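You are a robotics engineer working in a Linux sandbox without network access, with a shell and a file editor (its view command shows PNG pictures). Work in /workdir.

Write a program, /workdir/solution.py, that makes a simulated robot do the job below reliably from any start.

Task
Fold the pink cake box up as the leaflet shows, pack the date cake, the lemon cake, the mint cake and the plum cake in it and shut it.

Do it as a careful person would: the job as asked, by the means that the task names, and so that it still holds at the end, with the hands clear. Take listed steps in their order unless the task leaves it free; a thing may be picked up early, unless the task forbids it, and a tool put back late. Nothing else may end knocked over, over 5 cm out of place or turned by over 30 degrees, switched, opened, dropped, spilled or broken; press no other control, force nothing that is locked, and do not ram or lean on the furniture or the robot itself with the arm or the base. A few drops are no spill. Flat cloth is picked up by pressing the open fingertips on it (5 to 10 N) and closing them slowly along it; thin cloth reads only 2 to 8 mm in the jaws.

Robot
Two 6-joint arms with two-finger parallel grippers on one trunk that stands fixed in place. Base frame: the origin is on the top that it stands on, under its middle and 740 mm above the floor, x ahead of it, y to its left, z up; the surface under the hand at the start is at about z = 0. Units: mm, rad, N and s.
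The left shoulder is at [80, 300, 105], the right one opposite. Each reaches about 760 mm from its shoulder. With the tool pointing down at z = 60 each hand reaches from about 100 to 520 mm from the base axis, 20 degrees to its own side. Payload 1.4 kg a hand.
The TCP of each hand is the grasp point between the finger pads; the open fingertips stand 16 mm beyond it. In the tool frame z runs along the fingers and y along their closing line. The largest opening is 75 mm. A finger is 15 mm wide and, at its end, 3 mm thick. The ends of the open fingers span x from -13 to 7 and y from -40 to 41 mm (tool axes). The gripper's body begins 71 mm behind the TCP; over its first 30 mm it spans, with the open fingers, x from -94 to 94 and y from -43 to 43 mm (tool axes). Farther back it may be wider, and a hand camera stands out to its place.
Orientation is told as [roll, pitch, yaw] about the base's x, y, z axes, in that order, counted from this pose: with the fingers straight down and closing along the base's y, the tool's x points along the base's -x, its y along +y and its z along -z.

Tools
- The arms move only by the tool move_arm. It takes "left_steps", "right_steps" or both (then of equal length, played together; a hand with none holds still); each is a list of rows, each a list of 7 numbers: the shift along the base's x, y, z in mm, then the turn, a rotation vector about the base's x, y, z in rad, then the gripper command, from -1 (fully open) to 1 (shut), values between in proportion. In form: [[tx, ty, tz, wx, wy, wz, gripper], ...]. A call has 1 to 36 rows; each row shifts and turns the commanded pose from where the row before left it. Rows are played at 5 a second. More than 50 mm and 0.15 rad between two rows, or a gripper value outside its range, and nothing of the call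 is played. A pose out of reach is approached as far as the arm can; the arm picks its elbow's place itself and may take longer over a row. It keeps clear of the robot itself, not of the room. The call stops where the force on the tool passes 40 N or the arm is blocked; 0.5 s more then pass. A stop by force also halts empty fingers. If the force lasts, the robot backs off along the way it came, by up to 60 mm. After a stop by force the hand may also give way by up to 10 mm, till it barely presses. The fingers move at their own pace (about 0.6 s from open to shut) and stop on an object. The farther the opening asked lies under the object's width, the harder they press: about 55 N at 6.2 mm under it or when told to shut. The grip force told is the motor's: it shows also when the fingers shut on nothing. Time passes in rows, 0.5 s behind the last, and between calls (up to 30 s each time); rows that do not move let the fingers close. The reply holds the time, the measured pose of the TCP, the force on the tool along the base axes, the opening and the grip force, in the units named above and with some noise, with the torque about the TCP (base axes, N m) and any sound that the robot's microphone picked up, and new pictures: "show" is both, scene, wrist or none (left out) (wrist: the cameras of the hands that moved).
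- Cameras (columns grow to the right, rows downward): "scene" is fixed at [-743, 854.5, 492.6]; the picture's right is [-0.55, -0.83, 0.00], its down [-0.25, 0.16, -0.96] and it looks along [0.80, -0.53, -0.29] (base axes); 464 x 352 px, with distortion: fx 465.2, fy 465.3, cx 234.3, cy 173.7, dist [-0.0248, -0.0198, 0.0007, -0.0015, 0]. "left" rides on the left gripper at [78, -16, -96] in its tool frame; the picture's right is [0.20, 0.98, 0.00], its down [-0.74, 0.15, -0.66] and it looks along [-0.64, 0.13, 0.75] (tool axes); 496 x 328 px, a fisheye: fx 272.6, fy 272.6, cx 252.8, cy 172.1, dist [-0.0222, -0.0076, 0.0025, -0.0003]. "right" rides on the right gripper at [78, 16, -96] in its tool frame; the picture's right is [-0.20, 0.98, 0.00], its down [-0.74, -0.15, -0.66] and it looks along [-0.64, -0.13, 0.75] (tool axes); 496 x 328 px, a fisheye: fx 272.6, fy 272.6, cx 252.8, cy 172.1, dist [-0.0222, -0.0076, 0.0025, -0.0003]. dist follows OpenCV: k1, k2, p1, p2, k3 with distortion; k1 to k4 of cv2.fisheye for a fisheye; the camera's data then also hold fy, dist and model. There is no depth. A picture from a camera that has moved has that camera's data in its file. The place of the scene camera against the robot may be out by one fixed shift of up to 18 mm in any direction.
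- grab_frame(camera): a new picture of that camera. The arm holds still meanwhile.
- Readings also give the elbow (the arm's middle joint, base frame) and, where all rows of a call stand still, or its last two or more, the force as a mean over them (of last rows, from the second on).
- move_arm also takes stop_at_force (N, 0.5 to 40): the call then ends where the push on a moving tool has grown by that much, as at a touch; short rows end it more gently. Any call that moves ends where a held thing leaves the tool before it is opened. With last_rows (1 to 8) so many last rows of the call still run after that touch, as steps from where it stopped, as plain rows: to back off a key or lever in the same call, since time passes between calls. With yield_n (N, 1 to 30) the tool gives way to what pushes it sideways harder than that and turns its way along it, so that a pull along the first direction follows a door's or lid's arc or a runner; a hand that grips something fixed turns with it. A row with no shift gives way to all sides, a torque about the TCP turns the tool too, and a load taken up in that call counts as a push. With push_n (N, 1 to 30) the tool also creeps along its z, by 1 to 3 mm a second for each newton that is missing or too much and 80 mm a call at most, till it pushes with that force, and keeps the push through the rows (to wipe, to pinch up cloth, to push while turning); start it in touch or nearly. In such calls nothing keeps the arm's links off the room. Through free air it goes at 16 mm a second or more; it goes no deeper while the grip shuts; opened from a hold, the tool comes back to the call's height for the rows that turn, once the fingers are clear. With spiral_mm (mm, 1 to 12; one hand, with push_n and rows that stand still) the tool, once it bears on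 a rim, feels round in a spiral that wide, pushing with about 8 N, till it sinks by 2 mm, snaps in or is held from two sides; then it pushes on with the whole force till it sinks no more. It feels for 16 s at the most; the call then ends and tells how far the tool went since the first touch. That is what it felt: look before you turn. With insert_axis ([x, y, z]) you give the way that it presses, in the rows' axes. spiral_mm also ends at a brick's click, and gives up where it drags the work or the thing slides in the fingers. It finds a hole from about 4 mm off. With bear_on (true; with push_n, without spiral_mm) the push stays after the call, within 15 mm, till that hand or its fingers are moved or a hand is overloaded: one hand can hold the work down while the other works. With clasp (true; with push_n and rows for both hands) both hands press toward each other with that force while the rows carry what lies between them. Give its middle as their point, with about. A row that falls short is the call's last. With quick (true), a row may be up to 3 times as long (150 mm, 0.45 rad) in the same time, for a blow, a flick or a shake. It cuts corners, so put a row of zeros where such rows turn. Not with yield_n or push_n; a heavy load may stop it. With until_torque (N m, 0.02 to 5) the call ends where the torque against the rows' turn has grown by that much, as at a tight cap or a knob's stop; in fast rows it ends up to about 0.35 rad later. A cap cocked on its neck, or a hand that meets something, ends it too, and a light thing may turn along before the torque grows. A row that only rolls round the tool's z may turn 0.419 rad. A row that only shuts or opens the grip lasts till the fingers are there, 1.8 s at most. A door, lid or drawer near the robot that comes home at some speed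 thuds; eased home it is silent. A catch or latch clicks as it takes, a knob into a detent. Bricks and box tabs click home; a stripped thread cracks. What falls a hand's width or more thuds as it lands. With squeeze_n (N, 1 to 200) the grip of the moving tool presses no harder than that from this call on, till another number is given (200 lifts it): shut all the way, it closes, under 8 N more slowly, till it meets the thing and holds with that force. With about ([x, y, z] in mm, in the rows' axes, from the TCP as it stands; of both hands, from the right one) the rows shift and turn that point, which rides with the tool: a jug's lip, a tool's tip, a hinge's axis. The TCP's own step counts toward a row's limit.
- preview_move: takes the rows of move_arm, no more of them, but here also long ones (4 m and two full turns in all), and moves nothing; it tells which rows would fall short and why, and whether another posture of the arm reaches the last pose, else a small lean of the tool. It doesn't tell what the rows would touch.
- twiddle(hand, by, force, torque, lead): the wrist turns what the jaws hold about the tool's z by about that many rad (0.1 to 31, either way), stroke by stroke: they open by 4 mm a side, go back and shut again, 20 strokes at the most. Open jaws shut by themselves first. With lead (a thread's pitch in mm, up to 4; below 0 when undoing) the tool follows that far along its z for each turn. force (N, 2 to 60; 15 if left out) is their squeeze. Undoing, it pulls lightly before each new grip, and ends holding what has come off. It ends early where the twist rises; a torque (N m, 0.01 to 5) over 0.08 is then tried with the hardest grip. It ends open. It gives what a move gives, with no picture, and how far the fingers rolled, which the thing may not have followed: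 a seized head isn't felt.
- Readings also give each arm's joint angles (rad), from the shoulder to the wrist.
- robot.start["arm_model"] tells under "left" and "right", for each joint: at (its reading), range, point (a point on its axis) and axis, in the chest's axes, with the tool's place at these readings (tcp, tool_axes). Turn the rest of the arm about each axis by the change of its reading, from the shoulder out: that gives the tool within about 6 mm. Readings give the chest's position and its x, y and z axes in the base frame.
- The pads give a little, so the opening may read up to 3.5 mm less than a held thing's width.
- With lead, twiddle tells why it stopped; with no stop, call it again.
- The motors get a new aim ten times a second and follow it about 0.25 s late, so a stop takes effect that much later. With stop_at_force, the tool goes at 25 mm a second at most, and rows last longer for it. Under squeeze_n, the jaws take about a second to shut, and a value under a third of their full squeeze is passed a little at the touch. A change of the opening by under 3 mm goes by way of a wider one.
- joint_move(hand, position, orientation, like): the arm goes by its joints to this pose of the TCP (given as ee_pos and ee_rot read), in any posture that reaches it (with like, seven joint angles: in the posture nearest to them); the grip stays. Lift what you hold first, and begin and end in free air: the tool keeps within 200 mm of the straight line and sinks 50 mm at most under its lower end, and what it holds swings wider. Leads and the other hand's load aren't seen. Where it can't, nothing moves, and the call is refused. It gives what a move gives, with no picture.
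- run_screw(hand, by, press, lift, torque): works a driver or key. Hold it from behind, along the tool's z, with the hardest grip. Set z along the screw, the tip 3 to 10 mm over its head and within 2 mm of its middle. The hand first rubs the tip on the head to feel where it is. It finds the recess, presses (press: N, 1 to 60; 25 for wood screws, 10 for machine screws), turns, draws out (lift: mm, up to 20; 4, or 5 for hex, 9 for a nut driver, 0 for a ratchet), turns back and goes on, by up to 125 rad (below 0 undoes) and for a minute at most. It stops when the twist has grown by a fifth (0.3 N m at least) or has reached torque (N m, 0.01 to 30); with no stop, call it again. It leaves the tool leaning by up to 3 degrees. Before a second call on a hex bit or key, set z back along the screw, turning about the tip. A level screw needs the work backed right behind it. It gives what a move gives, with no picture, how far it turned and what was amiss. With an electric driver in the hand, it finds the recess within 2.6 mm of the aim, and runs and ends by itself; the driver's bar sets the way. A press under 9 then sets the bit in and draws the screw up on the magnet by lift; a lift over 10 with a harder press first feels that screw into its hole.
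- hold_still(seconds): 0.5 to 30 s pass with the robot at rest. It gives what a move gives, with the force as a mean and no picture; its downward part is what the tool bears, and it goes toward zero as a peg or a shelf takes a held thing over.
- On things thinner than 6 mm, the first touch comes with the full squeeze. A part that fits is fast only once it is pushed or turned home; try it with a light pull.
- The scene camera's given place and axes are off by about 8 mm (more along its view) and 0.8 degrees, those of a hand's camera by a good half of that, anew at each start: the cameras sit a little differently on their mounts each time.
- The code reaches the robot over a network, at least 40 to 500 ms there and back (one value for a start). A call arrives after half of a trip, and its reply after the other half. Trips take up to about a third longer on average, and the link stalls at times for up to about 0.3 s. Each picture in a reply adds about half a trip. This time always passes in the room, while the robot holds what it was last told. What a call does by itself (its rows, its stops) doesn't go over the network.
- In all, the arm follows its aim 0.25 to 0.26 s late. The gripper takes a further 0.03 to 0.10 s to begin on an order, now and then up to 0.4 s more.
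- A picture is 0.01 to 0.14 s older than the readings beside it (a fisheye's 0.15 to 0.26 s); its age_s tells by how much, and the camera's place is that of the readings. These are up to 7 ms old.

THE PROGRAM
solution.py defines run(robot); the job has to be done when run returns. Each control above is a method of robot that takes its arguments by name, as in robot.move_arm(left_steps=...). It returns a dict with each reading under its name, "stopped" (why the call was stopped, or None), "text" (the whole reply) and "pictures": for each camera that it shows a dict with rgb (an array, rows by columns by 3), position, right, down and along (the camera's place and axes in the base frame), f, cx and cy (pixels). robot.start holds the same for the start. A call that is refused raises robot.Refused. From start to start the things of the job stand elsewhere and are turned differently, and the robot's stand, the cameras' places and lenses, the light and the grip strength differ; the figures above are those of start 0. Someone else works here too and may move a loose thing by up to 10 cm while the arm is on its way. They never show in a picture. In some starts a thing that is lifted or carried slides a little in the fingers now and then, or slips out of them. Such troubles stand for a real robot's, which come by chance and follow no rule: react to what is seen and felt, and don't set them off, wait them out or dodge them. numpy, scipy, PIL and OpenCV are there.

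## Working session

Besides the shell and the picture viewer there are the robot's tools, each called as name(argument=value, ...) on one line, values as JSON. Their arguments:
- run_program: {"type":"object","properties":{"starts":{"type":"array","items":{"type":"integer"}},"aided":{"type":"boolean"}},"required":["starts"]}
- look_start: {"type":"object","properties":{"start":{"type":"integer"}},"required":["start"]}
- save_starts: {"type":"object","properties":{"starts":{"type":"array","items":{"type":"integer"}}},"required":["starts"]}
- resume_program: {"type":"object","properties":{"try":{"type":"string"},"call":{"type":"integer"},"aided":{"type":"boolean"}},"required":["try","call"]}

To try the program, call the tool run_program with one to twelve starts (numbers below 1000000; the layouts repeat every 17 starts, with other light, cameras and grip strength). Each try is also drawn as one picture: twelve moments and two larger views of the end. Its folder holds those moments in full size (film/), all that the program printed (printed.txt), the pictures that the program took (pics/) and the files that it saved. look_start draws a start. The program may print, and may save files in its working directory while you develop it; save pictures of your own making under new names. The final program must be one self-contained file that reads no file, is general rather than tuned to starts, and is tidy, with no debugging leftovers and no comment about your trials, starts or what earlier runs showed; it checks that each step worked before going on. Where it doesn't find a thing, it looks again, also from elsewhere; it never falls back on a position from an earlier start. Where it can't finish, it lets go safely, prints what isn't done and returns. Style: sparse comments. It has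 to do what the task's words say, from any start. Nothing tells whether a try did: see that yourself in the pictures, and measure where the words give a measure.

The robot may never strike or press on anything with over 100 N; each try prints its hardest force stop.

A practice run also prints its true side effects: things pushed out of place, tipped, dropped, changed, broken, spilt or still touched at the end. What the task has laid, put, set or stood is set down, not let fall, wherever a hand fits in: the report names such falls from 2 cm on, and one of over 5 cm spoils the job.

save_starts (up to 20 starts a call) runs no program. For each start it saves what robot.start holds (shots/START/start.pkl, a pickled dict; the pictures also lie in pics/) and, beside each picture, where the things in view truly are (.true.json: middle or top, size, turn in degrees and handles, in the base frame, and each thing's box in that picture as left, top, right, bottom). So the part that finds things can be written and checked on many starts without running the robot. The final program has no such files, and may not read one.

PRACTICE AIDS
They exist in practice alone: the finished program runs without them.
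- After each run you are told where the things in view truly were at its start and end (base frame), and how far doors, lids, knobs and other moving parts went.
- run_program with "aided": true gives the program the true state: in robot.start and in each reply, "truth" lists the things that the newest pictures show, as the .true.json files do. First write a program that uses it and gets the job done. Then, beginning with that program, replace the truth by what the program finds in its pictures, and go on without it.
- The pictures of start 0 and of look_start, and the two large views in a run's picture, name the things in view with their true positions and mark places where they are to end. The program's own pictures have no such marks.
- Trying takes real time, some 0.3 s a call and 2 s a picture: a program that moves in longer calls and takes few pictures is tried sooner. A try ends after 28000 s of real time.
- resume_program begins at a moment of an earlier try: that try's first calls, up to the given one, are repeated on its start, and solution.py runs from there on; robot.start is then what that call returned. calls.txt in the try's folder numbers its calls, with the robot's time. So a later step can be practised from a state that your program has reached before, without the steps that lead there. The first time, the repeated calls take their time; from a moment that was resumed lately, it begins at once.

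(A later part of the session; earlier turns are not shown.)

```bash
cd /workdir; cat src/ways.py
```

```text
SPRING, TORQUE = 2.6, 190.0
# name: width, middle along the crease, push on its edge (N)
FLAPS = {'side+': (48, 0, 14.5), 'side-': (48, 0, 14.5), 'front': (99, 0, 10), 'wing+': (38.5, -14, 14.5), 'wing-': (38.5, 14, 14.5), 'tuck': (40, 0, 14.5)}


def lean(t, flip, pitch=0):
    """In a crease's frame: the jaws close across the crease, the fingers point inward by t and toward the camera's side by pitch."""
    return rot(-t * DEG * X) @ rot(np.pi * flip * Z) @ rot(pitch * DEG * Y) @ DOWN


def arc(a):
    return vec(0, np.cos(a * DEG), np.sin(a * DEG)), vec(0, -np.sin(a * DEG), np.cos(a * DEG))


def corner_drop(pitch):
    return 5.4 * abs(np.sin(pitch * DEG))


def half_tip(R, direction):
    return np.abs(direction @ R) @ (5.4, 2, 0)


EDGE_TURNS = [(lean(t, flip, pitch), cost + (t != -7) * 2) for t, flip in product((-7, -2, -13), (0, 1))
              for pitch, cost in ((0, 0), (-15, 0), (-30, 2), (12, 1), (25, 5))]


def nudge_way(w, R, push):
    """The shut fingers come down on the table beside a flat panel; then their overhanging flank presses on its edge."""
    low = half_tip(R, Z) * Z
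    down = Way(R).to((0, w + 21, 70)).to((0, w + 21, 20)).to((w + 21) * Y + low, -2 * Z, speed=6)
    return down, down[-1:].to(w * Y + low, (0, -3, -2), speed=8).to((w + 3) * Y + low, (0, -push / 2, -2)).to(force=(0, -push, -2))[1:]


def pry_way(w, R, push):
    """Friction takes the edge up with the rising fingers until the push on it makes the crease give."""
    foot = vec(0, w + 3, half_tip(R, Z))
    if w > 60:
        way = Way(R).to(foot + 0.7 * w * Z, -push * Y, speed=3).to((0, 10, 0.75 * w), -3 * Y, speed=12).to(force=-3 * Y).to(force=-3 * Y)
    else:
        way = Way(R).to(foot + 0.4 * w * Z, -push * Y, speed=2.5).to(foot + 0.58 * w * Z, -push * Y, speed=1.5).to(force=-push * Y).to(force=-push * Y)
    return way.to((0, w, 0.7 * w), speed=30).to((0, w + 15, 70))


def sweep_way(w, R, start, top):
    """The shut fingers wedge under a raised panel, push it past upright and press it down, stage by stage; then they let it rise."""
    def behind(a, strain):
        out, up = arc(max(a, 85))
        p = w * arc(a)[0] - (13 + max(70 - a, 0) / 8) * out - (1.5 + half_tip(R, up)) * up + 1.5 * Z
        return np.maximum(p, (0, -w, 2 + half_tip(R, Z))), min(SPRING * strain, TORQUE) * w / 48 / (w - 13) * up

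    first = behind(start, 0)[0] + 14 * Y
    stages, back = [Way(R).to(first * Y + (w + 20) * Z).to(first, speed=20), Way(R), Way(R)], Way(R)
    for way, low, high in zip(stages, (start, 100, 50 + top / 2), (100, 50 + top / 2, top)):
        for a in np.linspace(low, high, int((high - low) / 14) + 2)[1:]:
            way.to(*behind(a, a - start), speed=10)
    for strain in 45, 30, 15, 0:
        back.to(*behind(top - 64 + strain, strain), speed=15)
    return stages, back.to((0, 24, w + 25), speed=30)


def spots_on(name, inset=16, step=24):
    corners = np.array(PANELS[name][3])
    low, high = corners.min(0) + inset, corners.max(0) - inset
    xs, ys = (np.linspace(a, b, int((b - a) / step) + 1) for a, b in zip(low, high))
    return np.array([(x, y, CARD) for x in xs for y in ys])


def flap_spots(name, asides):
    spots = np.array([(aside, -inward, CARD) for aside in asides for inward in (25, 45, 65, 85, 105)])
    return apply(crease(name, FLAPS[name][1]), spots), np.abs(spots[:, 0]) / 15


def pry_task(name, angles):
    w, middle, push = FLAPS[name]
    H = crease(name, middle)
    ways = [joined(*nudge_way(w, R, share * push), pry_way(w, R, share * push)).placed(H).offered((R, share * push), cost + 30 * (1 - share))
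            for R, cost in EDGE_TURNS for share in (1, 0.85)]
    spots, costs = flap_spots(name, [0])
    return Task(clear_ways(ways, angles, carried(name)), [dict(angles, **{name: 45})], spots, push * (0.45 * H[:3, 1] - 1.3 * Z), costs)


def sweep_task(name, angles, top):
    w, middle, _ = FLAPS[name]
    H = crease(name, middle)
    ways = []
    for t, pitch, roll in product((15, 30), (0, 20, -20), (0, 90, 180)):
        R = rot(-t * DEG * X) @ rot(pitch * DEG * Y) @ rot(roll * DEG * Z) @ DOWN
        ways.append(joined(*sweep_way(w, R, angles[name], top)[0]).placed(H).offered(R, abs(pitch) / 10 + (roll != 90) * (45 - t) / 10))
    spots, costs = flap_spots(name, range(-50, 51, 25))
    return Task(clear_ways(ways, angles, carried(name)), [dict(angles, **{name: a}) for a in (45, 90, top)], spots, 2 * H[:3, 1] - 14 * Z, costs)


def clear_ways(ways, angles, touched):
    """Those ways that keep the hand off the raised panels that it is not to touch."""
    names, kept = [name for name in raised_panels(angles) if name not in touched], []
    for way in ways:
        gap = (from_panels(hand_spheres(way.poses(), way.openings()), angles, names) - RADII[:-10]).min()
        if gap > -2:
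            kept.append(way.offered(way.style, way.cost + max(8 - gap, 0)))
    return kept


def ear_way(name, flip, start, top):
    """The jaws take an ear from above and turn it, which leaves its side upright; then they lead it back and let go."""
    def turn(way, first, last, upright=86):
        for a in np.linspace(first, last, int(abs(last - first) / 14) + 2):
            T = panel_frames({name: a, PANELS[name][0]: upright})[name] @ grip
            way.to(T[:3, 3], R=T[:3, :3], speed=10)
        return way

    (x, y), out = PANELS[name][1:3]
    grip = pose((x + 38 * out[0], np.sign(y) * 110, CARD / 2), frame(-np.sign(y) * Y, (1 - 2 * flip) * Z))
    there = turn(Way(None, 3).to(shut=True), start, top + 3)[1:]
    back = turn(there[-1:], top, max(top - 60, top / 2), 89)[1:]
    first = there.points[0]
    way = Way(first['R'], 56).to(first['p'] + 55 * Z).to(first['p'], speed=15).to(opening=3).to(shut=True).to().to().to()
    return joined(way, there), back.to(opening=30, shut=False).to().to(back.last['p'] + 55 * Z, speed=20)


# The front ears are to spring against the front wall, or the inner wall would drag them along
EAR_BEND = {'f': 122, 'b': 160}


def ear_task(name, angles):
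    now, goal = angles[name], EAR_BEND[name[0]]
    styles = [(flip, now + ahead, top) for flip, ahead, top in product((0, 1), (0, 10 + 12 * (now > 30)), (goal, 125, 100, 75, 50)) if 2 * now + 40 < top < goal or top == goal]
    ways = [joined(*ear_way(name, *style)).offered(style, (style[2] < goal) * (9 - style[2] / 30) + (style[1] - now) / 12) for style in styles]
    spots = np.vstack([spots_on(panel, 22, 30) for panel in ('base', 'lid', 'back', 'front', 'inner') if panel not in raised_panels(angles)])
    lever = norm(spots - vec(*PANELS[name][1], CARD))
    return Task(clear_ways(ways, angles, (name, 'side' + name[-1])), [angles, dict(angles, **{name: 140})], spots[lever > 100], -14 * Z)


# The front wall's foot and top roll in easily once they keep these angles
BROKEN = vec(9, 26)


def front_edge(front, bend):
    """The inner wall's edge in the front crease's frame."""
    return 1.5 * Z + 47.5 * arc(front)[0] + 7.5 * arc(front + min(bend, 95))[0] + 44 * arc(front + bend)[0]


def crimp_way(flip, pitch, front, bend, depth=24):
    """The jaws draw the inner wall upright, take it and lead it outward or inward, to break whichever crease is still stiff."""
    def held(a, tilt, pull):
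        p = front_edge(a, 90 + tilt - a) - depth * arc(90 + tilt)[0] + corner_drop(pitch) * Z
        return way.to(p, -pull * arc(a)[1] - 2 * max(pull, 0) * arc(a)[0], R=lean(-tilt, flip, pitch), speed=10)

    if bend > BROKEN[1]:
        states, taken, leads = [(front, b) for b in range(int(bend) + 15, 76, 15)], front, ((25, 4, -3), (50, 8, -3), (70, 10, -3), (70, 10, -3), (42, 4, 0))
    else:
        states, taken, leads = [(a, max(bend, 14)) for a in range(int(front) + 10, 65, 15)], 90 - max(bend, 14), ((62, 3, 3), (48, 6, 4), *[(34, 8, 5)] * 3, (48, -6, 0))
    lowest = vec(0, 0, 4 + corner_drop(pitch))
    first = np.maximum(front_edge(front, bend) + 14 * Y - 18 * Z, lowest)
    way = Way(lean(0, flip, pitch), 62, 1 - 2 * flip).to(first + 50 * Z).to(first, speed=20)
    for state in states:
        way.to(np.maximum(front_edge(*state) - 20 * Z, lowest), -2 * Y, speed=12)
    held(taken, 0, -3).to(force=-2 * Y, opening=3).to(force=-2 * Y, shut=True).to().to()
    for lead in leads:
        held(*lead)
    return way.to().to(finger=0, opening=40, shut=False).to().to(way.last['p'] + 50 * Z, speed=25)


def roll_way(flip, pitch, front, bend, depth=24):
    """The inner finger leads the inner wall over and presses it down on the ears."""
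    def behind(front, bend):
        out, up = arc(max(front + bend, 85))
        return np.maximum(front_edge(front, bend) - depth * out - 2 * up + 3 * Y + low, (0, -99, 6))

    low = corner_drop(pitch) * Z
    first = behind(front, bend) + 16 * Y
    way = Way(lean(15, flip, pitch), 50, 2 * flip - 1).to(first + 45 * Z).to(first, speed=20)
    for a in np.linspace(front, 86, 4)[1:]:
        way.to(behind(a, bend + 0.3 * (a - front)), -2 * Y, speed=12)
    for y, z, pull, press, opening in (-25, 61, -2, 2, 56), (-24, 52, -1, 6, 52), (-16, 50, 2, 8, 37):
        way.to(vec(0, y, z) + low, (0, pull, -press), R=lean(22, flip, pitch), opening=opening, speed=6)
    return way


def fork_way(flip, pitch, inward=27):
    """The outer finger sets the front wall upright; then the half open jaws go down over both walls as far as the floor."""
    way = Way(lean(22, flip, pitch), inward + 3, 2 * flip - 1).to((0, -inward, 54), (0, -3, -3), speed=6).to(force=(0, -3, -3))
    way.to((0, -inward, 46), -12 * Z, R=lean(18, flip, pitch), opening=inward + 7).to((0, 1 - inward, 35), -11 * Z, R=lean(10, flip, pitch))
    return way, way[-1:].to((0, -24, 8), -7 * Z, R=lean(0, flip, pitch), opening=27).to((0, -23, 6), -7 * Z)[1:]


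def straddle_way(flip, pitch):
    return Way(lean(0, flip, pitch), 44).to((0, -5, 85)).to((0, -7, 18 + corner_drop(pitch)), speed=12)


def pinch_way(flip, pitch, squeeze):
    """The jaws close the double wall; then, with a light grip, they stroke the tabs into their slots; then they press the ridge."""
    R, floor = lean(0, flip, pitch), vec(0, -4, 4 + corner_drop(pitch))
    close = Way(R, 27).to(floor + vec(0, -7, 11)).to().to(floor + 11 * Z, shut=True, opening=9, speed=4).to().to()
    stroke = close[-1:].to().to(floor, -2.35 * squeeze * Z, speed=3).to(force=-2.35 * squeeze * Z)
    leave = Way(R, 30).to(floor, -6 * Z).to(force=-3 * Z).to(floor + 75 * Z, speed=20)
    return close, stroke, leave


def seat_way(R, opening=0):
    top = vec(0, -5, 50)
    way = Way(R, opening).to(top + 35 * Z).to(top + 8 * Z).to(top, -4 * Z, speed=5)
    return way.to(force=-24 * Z).to(force=-24 * Z).to().to(top + 35 * Z, speed=20)


def front_task(make, angles, panels):
    H = crease('front')
    ways = [make(flip, pitch).placed(H).offered((flip, pitch), abs(pitch + 10) / 10)
            for flip in (0, 1) for pitch in (0, 15, 30, -15, -30)]
    spots = np.vstack([spots_on(panel, 30, 25) for panel in panels])
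    return Task(clear_ways(ways, angles, ('front', 'top', 'inner', 'fear+', 'fear-')), [angles, dict(angles, front=90, top=90, inner=0)],
                spots, 2 * X - 14 * Z, np.abs(spots[:, 1]) / 20 + np.clip(-spots[:, 0], 0, 90) / 15)


def wall_grip(name, along, t, flip, pitch):
    """The fingertips' pose when the jaws hold a raised wall from above."""
    return crease(name, along) @ pose((0, -4 * (name == 'front'), 25), lean(t, flip, pitch))


def tilt_way(grip, top):
    """The jaws take a wall and tilt the tray about the back wall's crease, which breaks it; then they set the tray down."""
    def turn(way, first, last):
        for a in np.linspace(first, last, 9):
            T = turn_about(vec(-86.5, 0, 1.5), -a * DEG * Y) @ grip
            way.to(T[:3, 3], R=rot(-min(a / 4, 3) * DEG * Y) @ T[:3, :3], speed=12)
        return way

    tip = grip[:3, 3]
    there = turn(Way(grip[:3, :3], 50).to(tip + 55 * Z).to(tip, speed=12).to(opening=12).to(shut=True).to().to().to(), 0, top)
    return there, turn(there[-1:], top, 0).to().to(opening=50, shut=False).to().to(tip + 55 * Z, speed=20)


def tilt_task(angles):
    ways = []
    for place, flip, pitch, top in product((('front', 0), ('side+', -35), ('side-', 35)), (0, 1), (0, 20, -20, 35, -35), (87, 75, 62)):
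        style = wall_grip(*place, 0, flip, pitch), top
        ways.append(joined(*tilt_way(*style)).offered(style, (87 - top) / 1.5 + 3 * (place[0] != 'front')))
    return Task(ways, [angles])


def push_way(style, lid, first, last, force=0.0):
    """The shut fingers go along behind the lid while its angle and the back wall's together go from first to last.

    A lid that is bent already is pushed near its crease, so that its wings pass over the ears."""
    (bearing, tilts, roll), way = style, Way()
    contact = ((115, 160), (-268, -213)) if lid < 30 else ((150, 158), (-155, -213))
    for total in np.linspace(first, last, int(abs(last - first) / 10) + 2):
        F = panel_frames({'back': min(total - lid, 90), 'lid': max(total - 90, lid)})['lid']
        R = rot(bearing * DEG * Z) @ rot(-np.interp(total, (45, 160), tilts) * DEG * Y) @ rot(roll * DEG * Z) @ DOWN
        p = apply(F, vec(np.interp(total, *contact), np.interp(total, (40, 90), (-45, -15)) * np.sin(bearing * DEG), 0))
        sunk = half_tip(R, F[:3, 2]) + 35 * max(0.1 - R[:, 2] @ F[:3, 2], 0)
        way.to(p - sunk * F[:3, 2], force * F[:3, 2], R=R, speed=15)
    return way


def reach_behind(style, angles, last):
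    way = push_way(style, angles['lid'], angles['back'] + angles['lid'] - 6, last, 0.8)
    first = way.points[0]
    return joined(Way(first['R']).to(first['p'] - 60 * first['R'][:, 2]), way)


def raise_way(style, angles):
    back = push_way(style, angles['lid'], 116, 50)
    return reach_behind(style, angles, 116), back.to(back.last['p'] - 40 * back.last['R'][:, 2])


def push_styles(angles):
    """The ways to hold the hand behind the lid, dearer the more of it other than the fingertips would bear on the card."""
    totals = np.linspace(angles['back'] + angles['lid'], 180, 8)
    for style in product((0, 20, -20, 40, -40, 60, -60), ((70, 45), (65, 20), (52, 52), (40, 38), (40, 15)), (0, 50, -50, 90, -90)):
        cost = abs(style[0]) / 25
        for total in totals:
            state = dict(angles, back=min(total - angles['lid'], 90), lid=max(total - 90, angles['lid']))
            P = hand_spheres(push_way(style, angles['lid'], total, total).poses()[0], 0)
            gap = np.delete(from_panels(P, state, carried('back')) - RADII[:len(P)], (0, 1, 6, 7)).min()
            cost += 0.3 * max(-gap - 3, 0)
        if cost < 10:
            yield style, cost


def raise_task(angles):
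    ways = [joined(*raise_way(style, angles)).offered(style, cost) for style, cost in push_styles(angles)]
    states = [angles, dict(angles, back=60), dict(angles, back=90), dict(angles, back=90, lid=26)]
    return Task(ways, states, np.array(list(product((5, 30, 48), range(-50, 51, 25), [CARD]))), -14 * Z)


def guide_way(style, lid=68, tuck=75, pinch=114):
    """The jaws go over the lid's edge, pinch its flap inward and take it down behind the front wall; then they let go and leave."""
    def across(way, lid, tuck, shift=(0, 0, 0), slack=0, **changes):
        F = panel_frames({'back': 90, 'lid': lid, 'tuck': tuck})
        upper, lower = apply(F['lid'], (inward - 297) * X), apply(F['tuck'], -325 * X)
        line = unit(upper - lower)
        R = crease('front')[:3, :3] @ lean(np.arcsin(line[2]) / DEG, flip, pitch)
        p = lower + corner_drop(pitch) * np.cross(Y, line) - 15 * R[1, 2] * Y + shift
        way.to(p, R=R, opening=min(norm(upper - lower) + slack, WIDE), **changes)

    inward, flip, pitch = style
    over, down, leave = (Way(finger=1 - 2 * flip) for _ in range(3))
    across(over, 70, 75, 78 * X, 4)
    across(over, lid, tuck, (45, 0, 28), 4)
    across(over, lid, tuck, (7, 0, 9), 4, speed=15)
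    across(over, lid + 1.5, tuck, force=-1.5 * Z, speed=4)
    for angle in (tuck + pinch) / 2, pinch, pinch, pinch:
        across(over, lid + 2, angle, force=-1.5 * Z)
    across(down, 81, pinch - 4, force=-2 * Z, speed=6)
    for _ in range(2):
        across(leave, 81, pinch - 4, 3 * Z, 10)
    across(leave, 81, pinch - 4, (16, 0, 42), 10, speed=10)
    across(leave, 70, 75, 78 * X, 4, speed=25)
    return over, down, leave


def guide_offers(*state, spurned=()):
    return [joined(*guide_way(style, *state)).offered(style, abs(style[0] - 33) / 4 + abs(style[2] + 10) / 15 + 30 * (style[1:] in spurned))
            for style in product((33, 25, 44), (0, 1), (-45, -30, -15, 0, 15, 28))]


def shut_task(angles):
    ways = [reach_behind(style, angles, 180).to(force=-8 * Z).offered(style, cost) for style, cost in push_styles(angles)]
    task = Task(ways, [angles, dict(angles, back=90)], vec(70, 0, 60)[None])
    task.helpers = guide_offers()
    return task
```

```bash
cd /workdir; cat src/hands.py src/plan.py
```

```text
class Hands:
    """Both arms at the table: getting about, holding the box down and sliding it to where a task can be done."""

    def __init__(self, robot):
        self.robot, self.rng = robot, np.random.default_rng(0)
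        self.belief = Belief({side: inverse(side, read_pose(robot.start, side), RECKONED)[0] for side in SIGN})
        self.arms = {side: Arm(robot, side, self.belief) for side in SIGN}
        for side, arm in self.arms.items():
            arm.other = self.arms[OTHER[side]]
        self.room = self.holding = None
        self.setbacks = 0

    @property
    def B(self):
        return self.belief.box(self.belief.x)[0]

    @property
    def angles(self):
        return self.belief.box(self.belief.x)[1]

    def sight(self, arm, q, view=None):
        balls = np.vstack([np.c_[spheres(arm.other.side, arm.other.q, arm.other.opening), RADII], STAND_BALLS])
        balls[:, :3] = apply(inv(forward(arm.side, q + self.belief.offsets(arm.side))[0] @ arm.seat), balls[:, :3])
        return Sight(view or arm.view, arm.side, q, arm.seat, arm.opening, balls)

    def snap(self, arm):
        time.sleep(0.5)
        arm.view = View(arm.heard(self.robot.grab_frame(camera=arm.side))['pictures'][arm.side])
        return self.sight(arm, arm.bent(arm.view.T @ inv(arm.mount)))

    def outlooks(self, arm, target, heights=(65, 190)):
        """Free postures in which the hand's camera sees the target past the fingers, the nearest first."""
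        spots = self.rng.uniform((-280, -280, heights[0]), (280, 280, heights[1]), (150, 40, 3)) + target * (1, 1, 0)
        T = np.concatenate([pointing(arm.side, p, *self.rng.uniform((-20, -30, -105), (45, 30, 105))) for p in spots])
        q, reach = inverse(arm.side, T)
        C = T @ arm.seat
        u, v = arm.view.pixels(dot(np.swapaxes(C[:, :3, :3], 1, 2), (target - C[:, :3, 3])[:, None])).T
        q = q[(reach > 0.1) & (np.abs(u / arm.view.w - 0.5) < 0.3) & (np.abs(v / arm.view.h - 0.25) < 0.13)]
        q = q[self.clearance(arm.side, q, arm.opening) > 25]
        return q[np.argsort(norm((q - arm.q) * JOINT_SWEEP))]

    def look_at(self, arm, target, heights=(65, 190)):
        """Brings a camera over a point, with no panel in between."""
        q = self.outlooks(arm, target, heights)[:150]
        if not len(q):
            raise Trouble(f'the {arm.side} hand finds no place to look from')
        rays = (forward(arm.side, q)[0] @ arm.seat)[:, :3, 3] - target
        line = apply(inv(self.B), target + np.linspace(0.1, 1, 25)[:, None, None] * rays)
        hidden = from_panels(line, self.angles, raised_panels(self.angles)).min(0) < 12
        cost = 500 * hidden + 2 * norm(rays[:, :2]) + norm(rays) + norm((q - arm.q) * JOINT_SWEEP) / 3
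        self.travel(arm, q[cost.argmin()], WIDE)

    def see(self, arm, *names):
        """Looks until the box's place and the named creases are known; returns whether the hand had to move for it."""
        for attempt in range(6):
            sight = self.snap(arm)
            if self.belief.update(sight) < FOUND:
                self.belief.stir(min(6 * 2.5 ** attempt, 40), creases=3 * attempt)
                if attempt:
                    places = seeds(self.B[:3, 3], 140, 20, heading(self.B) / DEG + np.arange(-36, 37, 12))
                    self.belief.suspect(locate('box', [sight], self.belief, places, (15, 15, 0, 0.1))[0])
            elif self.belief.haze(sight, names) < 1 + attempt / 3:
                self.belief.suspects.clear()
                return attempt > 0
            name = max(names, key=self.belief.doubt, default='base')
            postures = self.outlooks(arm, apply(self.B @ panel_frames(self.angles)[name], vec(*np.mean(PANELS[name][3], 0), 0)))[:30]
            if len(postures):
                cost = [self.belief.promise(self.sight(arm, q - self.belief.offsets(arm.side)), names) for q in postures]
                self.travel(arm, postures[np.argmin(cost + norm((postures - arm.q) * JOINT_SWEEP) / 1500)], arm.at['opening'])
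        raise Trouble('the box is not seen plainly')

    def gaps(self, side, q, opening, avoid=None):
        P, other = spheres(side, q, opening), self.arms[OTHER[side]]
        P[..., :FINGERS, 2] -= 10 * self.arms[side].laden
        avoid = spheres(other.side, other.q, other.opening) if avoid is None else avoid
        box = (from_panels(apply(inv(self.B), P), self.angles, raised_panels(self.angles)) - RADII).min(-1)
        tucked = norm((P[..., :-10, :] - FOOT[side])[..., :2]).min(-1) - 20
        return np.stack([*self.room.gaps(P), np.minimum(box + 5, 99), tucked, between_arms(P, avoid)], -1)

    def clearance(self, side, q, opening, avoid=None):
        return self.gaps(side, q, opening, avoid).min(-1)

    def travel(self, arm, goal, opening):
        def gaps(q):
            return np.concatenate([self.gaps(arm.side, q, max(opening, arm.opening)), *(norm((q - bar) * JOINT_SWEEP)[..., None] / 6 for bar in barred)], -1)

        barred, press = [], Way(points=[arm.other.at])
        for attempt in range(5):
            route, lack = find_route(gaps, arm.q, goal, self.rng)
            try:
                if lack < 6 + 3 * attempt:
                    return arm.swing(route[1:], opening)
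            except (Barred, Blocked) as error:
                if isinstance(error, Barred):
                    arm.regain()
                elif self.holding is arm.other:
                    arm.other.follow(press)
                if norm((goal - arm.q) * JOINT_SWEEP) < 30:
                    return
                barred.append(arm.q)
                with suppress(Barred, Blocked):
                    arm.swing([route[from_segment(arm.q, route[:-1], route[1:]).argmin()]], opening)
        raise Trouble(f'the {arm.side} arm finds no free route')

    def approach(self, arm, way):
        w = way.points[0]
        q = inverse(arm.side, tool_pose(w))[0]
        if norm((q - arm.q) * JOINT_SWEEP) > 20:
            self.travel(arm, q, 0 if w['shut'] else w['opening'])

    def park(self, arm, avoid=None):
        spots = [FOOT[arm.side] + (r * np.cos(az), r * np.sin(az), z) for az in np.arange(-2.2, 2.3, 0.2) for r in (170, 240, 330) for z in (-15, 30)]
        q, reach = inverse(arm.side, np.concatenate([pointing(arm.side, np.array(spots), 10, 0, roll) for roll in (0, 80, -80)]))
        q = q[reach > 0.05]
        worth = 20 * np.minimum(self.clearance(arm.side, q, arm.opening, avoid), 45) - norm((q - arm.q) * JOINT_SWEEP)
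        self.travel(arm, q[worth.argmax()], arm.at['opening'])

    def clear_for(self, side, way):
        """Takes the other arm out of the way."""
        arm = self.arms[OTHER[side]]
        q = np.vstack([inverse(side, way.keys().poses())[0], self.arms[side].q])
        avoid = spheres(side, np.vstack([q, (q[0] + q[-1]) / 2]), WIDE)
        if between_arms(spheres(arm.side, arm.q, arm.opening), avoid) < 40:
            self.park(arm, avoid)

    def retreat(self, arm, opening, height=63):
        """Takes the load off a hand and draws it up, slanting away from whatever is near."""
        tip, start = arm.tip(arm.at['finger']), Way(points=[arm.at])
        slants = [slant + more * Z for more in (0, 45) for slant in (0 * Z, *(20 * ring(8)), *(45 * ring(8)))]
        ways = [start[:].to(force=0.7 * arm.at['force'] * Z).to().to(opening=opening, shut=False).to(tip + slant + max(height - tip[2], 10) * Z, speed=30)[1:] for slant in slants]
        q, reach = inverse(arm.side, np.array([way.poses()[-1] for way in ways]))
        worth = np.minimum(np.minimum(self.clearance(arm.side, q, opening), 200 * reach), 25) - norm(np.array(slants)) / 5
        for k in np.argsort(-worth)[:4]:
            try:
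                return arm.follow(ways[k])
            except Trouble:
                ways = [way[-1:] for way in ways]

    def insist(self, arm, way, **options):
        """Follows a way to its end, although card that yields in the jaws counts as lost and stops both arms."""
        press = Way(points=[arm.other.at])
        for _ in range(8):
            try:
                return arm.follow(way, **options)
            except Slip:
                way = arm.rest
                if self.holding:
                    arm.other.follow(press)

    def let_go(self):
        if self.holding:
            arm, self.holding = self.holding, None
            self.retreat(arm, 0)

    def hold(self, arm, T, press):
        tip = apply(T, TIP)
        way = Way(T[:3, :3]).to(tip + 60 * Z).to(tip + 8 * Z).to(tip, -2 * Z).to(force=press * Z).to(force=self.B[:3, :3] @ press)
        self.clear_for(arm.side, way)
        self.approach(arm, way)
        self.holding = arm
        try:
            arm.follow(way)
        except Barred:
            if arm.force[2] > 0.8 * press[2]:
                raise

    def arrive(self, arm, way):
        """Goes to where a way in the box's frame begins and looks; returns whether the box still lies where it did."""
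        B = self.B
        self.approach(arm, way.placed(B))
        self.belief.stir(3)
        strayed = self.see(arm)
        if apart(B, self.B, 150) < 22:
            if strayed:
                self.approach(arm, way.placed(self.B))
            return True

    def arrange(self, task):
        """A plan for the task; the box is first slid to another place if it cannot be done where it lies."""
        self.let_go()
        for way in task.ways:
            way.cost += self.rng.uniform(0, 2 * min(self.setbacks, 4))
        for attempt in range(5):
            plan = plan_at(self.room, self.B, task)
            if plan.score >= 9 + 4 * min(self.setbacks, 2) - 4 * attempt:
                return plan
            better = plan_elsewhere(self.room, self.B, task, self.rng, self.angles)
            if better.score > plan.score + 3:
                move = plan_slide(self.room, self.B, better.B, self.angles)
                arm = self.arms[move.side]
                self.clear_for(arm.side, move.way)
                way = move.way.placed(inv(self.B))
                if self.arrive(arm, way):
                    arm.follow(way.placed(self.B))
                    self.belief.stir(9, move.B, 2)
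                    self.see(arm)
            elif plan.way:
                return plan
        raise Stuck('no place was found where both hands reach the box')

    def begin(self, task):
        """Brings both hands into place for a task; returns the working arm and the style of its way."""
        for _ in range(4):
            plan = self.arrange(task)
            arm = self.arms[plan.side]
            if plan.hold is None:
                self.clear_for(plan.side, plan.way.placed(self.B))
            else:
                self.hold(arm.other, plan.hold, task.press)
            if self.arrive(arm, plan.way):
                return arm, plan.way.style
        raise Trouble('the box does not stay in place')


class Task:
    """A piece of work on the box: ways for the working hand to choose from, and spots where the other may hold it down."""

    def __init__(self, ways, states, spots=None, press=(0, 0, -12), spot_costs=0.0):
        self.ways, self.states, self.spots, self.press, self.spot_costs = ways, states, spots, vec(*press), spot_costs
        self.helpers, self.sides, self.keep_free = [], SIGN, []
        self.points = np.unique(np.vstack([rim_points(angles) for angles in states]), axis=0)

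    def room_at(self, room, B):
        p = apply(B, self.points[self.points[:, 2] > 20])
        return np.min([room.for_box(B, self.points), *(norm(p - ball[:3]).min(-1, initial=np.inf) - ball[3] for ball in self.keep_free)], 0)


def ease(room, side, T, openings, forces, at_cakes=False):
    """How well (mm) an arm gets through rows of poses while it exerts the forces; its spheres, as they stand and as commanded."""
    q, reach = inverse(side, T)
    margin, P = 200 * reach.min(-1), np.zeros(T.shape[:-2] + (2, len(RADII), 3))
    ok = margin > 0
    if ok.any():
        q, T = q[ok], T[ok]
        tips = T[..., :3, 3] + T[..., :3, :3] @ TIP
        J = jacobian(side, q, tips)[..., :3]
        bend = dot(J, np.broadcast_to(forces, ok.shape + tips.shape[1:])[ok][..., None, :]) / STIFFNESS
        real, commanded = spheres(side, q, openings), spheres(side, q + (1 + UNREAD_GIVE) * bend - room.belief.offsets(side), openings)
        P[ok] = np.stack([real, commanded], -3)
        spare = np.minimum(q + bend - Q_LO, Q_HI - q - bend).min(-1)
        margin[ok] = np.min([200 * reach[ok], 200 * spare + 15, 300 * (0.44 - np.hypot(bend[..., 1:4].sum(-1), bend[..., 4])),
                             3 * (98 - norm((J * bend[..., None]).sum(-2))), *room.gaps(real, True)[:-1 if at_cakes else None],
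                             (from_body(commanded[..., :-10, :]) - RADII[:-10]).min(-1) - 3,
                             np.where(tips[..., 2] < 10, 25 - room.beyond(tips, room.table), np.inf)], (0, -1))
    return margin, P


def way_ease(room, side, B, way, at_cakes=False):
    keys = way.keys()
    forces = np.array([w['force'] for w in keys.points])
    return ease(room, side, B[..., None, :, :] @ keys.poses(), keys.openings(), forces @ np.swapaxes(B[..., :3, :3], -1, -2), at_cakes)


def pointing(side, p, tilt, sway=0, roll=0):
    """Tool poses with the fingertip at points p, tilted away from the arm's foot and swayed sideways (degrees)."""
    out = p - FOOT[side]
    T = flat(0, 0, np.arctan2(out[..., 1], out[..., 0]))
    turns = Rotation.from_euler('YXZ', np.stack(np.broadcast_arrays(-tilt, sway, roll), -1), degrees=True)
    T[..., :3, :3], T[..., :3, 3] = T[..., :3, :3] @ turns.as_matrix() @ DOWN, p
    return T @ pose(-TIP)


HOLDS = [(tilt, sway, roll) for tilt in (14, 27, 38, 0, -12) for sway in (0, 20, -20) for roll in (0, 80, -80)]
ENOUGH = 25.0


def best_hold(room, side, B, task, other):
    """The best pose in which an arm holds the box down beside the other arm's spheres."""
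    T = np.concatenate([pointing(side, apply(B, task.spots), *hold) for hold in HOLDS])
    above = pose(60 * Z) @ T
    margin, P = ease(room, side, np.stack([T, above], 1), 0, vec(B[:3, :3] @ task.press, 0 * Z))
    ok = margin > 0
    if not ok.any():
        return margin.max(), None
    T, P, lifted, margin = T[ok], P[ok, 0], P[ok, 1, 0], margin[ok]
    margin = np.min([margin, between_arms(P, other).min(-1), between_arms(lifted, other[0, 0])], 0)
    local = apply(inv(B), P[:, 0])
    for angles in task.states:
        margin = np.minimum(margin, (from_panels(local, angles, raised_panels(angles)) - RADII).min(-1) + 8)
    awkward = np.concatenate([np.full(len(task.spots), ((tilt - 10) / 10) ** 2 + abs(sway) / 7 + abs(roll) / 50) + task.spot_costs
                              for tilt, sway, roll in HOLDS])[ok]
    best = np.argmax(np.minimum(margin, ENOUGH) - awkward)
    return margin[best], T[best]


def best_help(room, side, B, ways, other):
    """The best of the ways in which an arm may lend a hand beside the other arm's spheres."""
    margin, P = ease(room, side, B @ np.array([way.poses() for way in ways]), 55, 0 * Z)
    ok = margin > 0
    margin[ok] = np.minimum(margin[ok], between_arms(P[ok, :, 0], other[:, 0]).min(-1) + 5)
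    best = np.argmax(np.minimum(margin, ENOUGH) - np.array([way.cost for way in ways]) + 100 * (margin > 0) + 100 * ok)
    return margin[best], ways[best]


def options(room, B, task):
    """For each place of the box, the scores of all (side, way) pairs."""
    clear = task.room_at(room, B) + 8
    scores = np.full((len(B), 2, len(task.ways)), -np.inf)
    for i, side in enumerate(SIGN):
        limit = clear
        if task.spots is not None:
            far = norm((apply(B, task.spots) - FOOT[OTHER[side]])[..., :2])
            limit = np.minimum(clear, np.minimum(610 - far, far - 140).max(-1))
        ok = (limit > 0) & (side in task.sides)
        for k, way in enumerate(task.ways):
            scores[ok, i, k] = np.minimum(np.minimum(way_ease(room, side, B[ok], way)[0], limit[ok]), ENOUGH) - way.cost
    return scores


class Plan:
    def __init__(self, score=-np.inf, B=None, side=None, way=None, hold=None):
        self.score, self.B, self.side, self.way, self.hold = score, B, side, way, hold


def plan_at(room, B, task, scores=None, floor=-10.0, tries=8):
    scores = options(room, B[None], task)[0] if scores is None else scores
    best = Plan()
    for index in np.argsort(-scores, None)[:tries]:
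        score, side, way = scores.flat[index], list(SIGN)[index // len(task.ways)], task.ways[index % len(task.ways)]
        if score <= max(best.score, floor, -way.cost):
            continue
        hold = None
        if task.spots is not None:
            worker = way_ease(room, side, B[None], way)[1][0]
            margin, hold = best_help(room, OTHER[side], B, task.helpers, worker) if task.helpers else best_hold(room, OTHER[side], B, task, worker)
            score = min(score, margin - way.cost) if margin > 0 else -np.inf
        if score > best.score:
            best = Plan(score, B, side, way, hold)
    return best


def places_near(B, rng, turning, n=6000):
    """Other places for the box, the nearest first, and the effort to get there."""
    shift = rng.normal(size=(n, 3)) * (1, 1, 0.006 * turning) * rng.uniform(15, 130, (n, 1))
    effort = norm(shift[:, :2]) + 200 * np.abs(shift[:, 2])
    shift, pivot = shift[np.argsort(effort)], pose(-80 * X)
    return B @ pivot @ flat(*shift.T) @ inv(pivot), np.sort(effort)


def plan_elsewhere(room, B, task, rng, angles):
    places, effort = places_near(B, rng, max(angles['side+'], angles['side-']) > 55)
    ok = np.concatenate([task.room_at(room, some) for some in np.array_split(places, 20)]) > 0
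    places, toll = places[ok], effort[ok] / 25
    best, worth = Plan(), -np.inf
    for i in range(0, len(places), 120):
        if worth > ENOUGH - 3 - toll[i] - i * max(len(task.ways), 60) / 2400:
            break
        scores = options(room, places[i:i + 120], task)
        hopes = scores.max((1, 2)) - toll[i:i + 120]
        for k in np.argsort(-hopes)[:5]:
            if hopes[k] > worth and plan_slide(room, B, places[i + k], angles).way:
                plan = plan_at(room, places[i + k], task, scores[k], worth + toll[i + k], 3)
                if plan.score - toll[i + k] > worth:
                    best, worth = plan, plan.score - toll[i + k]
    return best


def slide_path(B0, B1, spot):
    a, b, turn = apply(B0, spot), apply(B1, spot), wrap(heading(B1) - heading(B0))
    s = np.linspace(0, 1, int(norm(b - a) / 25 + abs(turn) / 0.12) + 2)
    return flat(*(a + s[:, None] * (b - a)).T[:2], heading(B0) + s * turn) @ pose(-spot * (1, 1, 0))


DRAG = 10.0


def drag_holds(B, side, angles):
    """Tool poses in the box's frame from which it can be slid: jaws on a raised side, or else fingertips on a flat panel."""
    grips = [pose(crease(name, along)[:3, 3] + (33 if angles['back'] > 15 else 27) * Z, crease(name)[:3, :3] @ lean(t, flip, pitch)) @ pose(-TIP)
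             for name in ('side+', 'side-') if angles[name] > 55
             for along, (t, pitch), flip in product((0, -35, 35), ((4, 0), (4, -20), (4, 20), (4, -38)), (0, 1))]
    if grips:
        return np.array(grips), True
    spots = apply(B, [(x, y, CARD) for x in (40, 0, -40, -180, -216, -255) for y in (0, 35, -35)])
    return inv(B) @ np.concatenate([pointing(side, spots, tilt) for tilt in (14, 27, 0)]), False


def plan_slide(room, B0, B1, angles):
    """An arm and its way to slide the box from one place to another."""
    path, best, wide = slide_path(B0, B1, -40 * X), Plan(), 34 if angles['back'] > 15 else 50
    clear = room.for_box(path, rim_points(angles))
    if clear.min() < min(clear[0], 4) - 2:
        return best
    for side in SIGN:
        local, gripped = drag_holds(path[len(path) // 2], side, angles)
        T = np.concatenate([path @ local[:, None], pose(60 * Z) @ path[[0, -1]] @ local[:, None]], 1)
        margin, P = ease(room, side, T, wide, -DRAG * Z * (not gripped))
        others = [name for name in raised_panels(angles) if not (gripped and ('side' in name or 'ear' in name and angles[name] < 20))]
        margin = np.minimum(margin, (from_panels(apply(inv(B0), P[:, 0, 0]), angles, others) - RADII).min(-1) + 4)
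        scores = np.minimum(margin, ENOUGH) - 10 * (1 + local[:, 2, 2])
        k = scores.argmax()
        if margin[k] > 3 and scores[k] > best.score:
            tips = T[k, :-2, :3, 3] + T[k, :-2, :3, :3] @ TIP
            way = Way(T[k, 0, :3, :3], wide).to(tips[0] + 60 * Z).to(tips[0] + 15 * Z)
            if gripped:
                way.to(tips[0], speed=10).to(opening=12).to(opening=3, shut=True).to().to()
                for tip, R in zip(tips, T[k, :, :3, :3]):
                    way.to(tip + 2 * Z, R=R, speed=12)
                way.to(tips[-1]).to().to(opening=wide, shut=False).to()
            else:
                pull = 0.6 * DRAG * unit(tips[-1] - tips[0])
                way.to(tips[0], -DRAG * Z, speed=6)
                for tip, R in zip(tips[1:], T[k, 1:, :3, :3]):
                    way.to(tip, pull - DRAG * Z, R=R, speed=12)
                way.to(force=pull - DRAG * Z).to(force=-DRAG * Z).to()
            best = Plan(scores[k], B1, side, way.to(tips[-1] + 60 * Z, speed=30))
    return best


def find_route(gaps, start, goal, rng):
    """Postures that lead from start to goal in straight joint moves, as clear of things as can be."""
    def judge(routes):
        s = np.linspace(0, 1, 11)[:, None]
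        q = routes[:, :-1, None] + s * (routes[:, 1:, None] - routes[:, :-1, None])
        q = q.reshape(len(routes), -1, 6)
        away = [norm((q - end) * JOINT_SWEEP)[..., None] for end in (start, goal)]
        need = np.minimum(np.minimum(ends[0] + 0.12 * away[0], ends[1] + 0.12 * away[1]) - 3, ENOUGH)
        return np.maximum(need - gaps(q), 0).max((1, 2)), norm(np.diff(routes, axis=1) * JOINT_SWEEP).sum(-1)

    ends = gaps(np.array([start, goal]))
    best = np.linspace(start, goal, 5)
    lack = judge(best[None])[0][0]
    if lack <= 0:
        return best[[0, -1]], 0
    for spread in 0.25, 0.6, 0.9, 0.4, 0.25, 0.15, 0.08, 0.05:
        noise = rng.normal(size=(70, 5, 6)) * rng.uniform(0, 1, (70, 5, 1)) + rng.normal(size=(70, 1, 6))
        noise[0] = noise[:, 0] = noise[:, -1] = 0
        routes = best + noise * spread * rng.uniform(0.2, 1, (70, 1, 1)) * (0.5, 0.8, 0.8, 0.8, 0.4, 0.5)
        routes[:, 1:-1] = np.clip(routes[:, 1:-1], ROUTE_LO, ROUTE_HI)
        lacks, lengths = judge(routes)
        k = np.argmin(60 * lacks + lengths)
        best, lack = routes[k], lacks[k]
    return best, lack


JOINT_SWEEP = vec(350, 350, 350, 220, 160, 70)
ROUTE_LO, ROUTE_HI = vec(-2.4, -0.9, 0.55, -0.6, 0.6, -2.0), vec(2.4, 1.6, 2.9, 1.5, 2.55, 2.0)
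```

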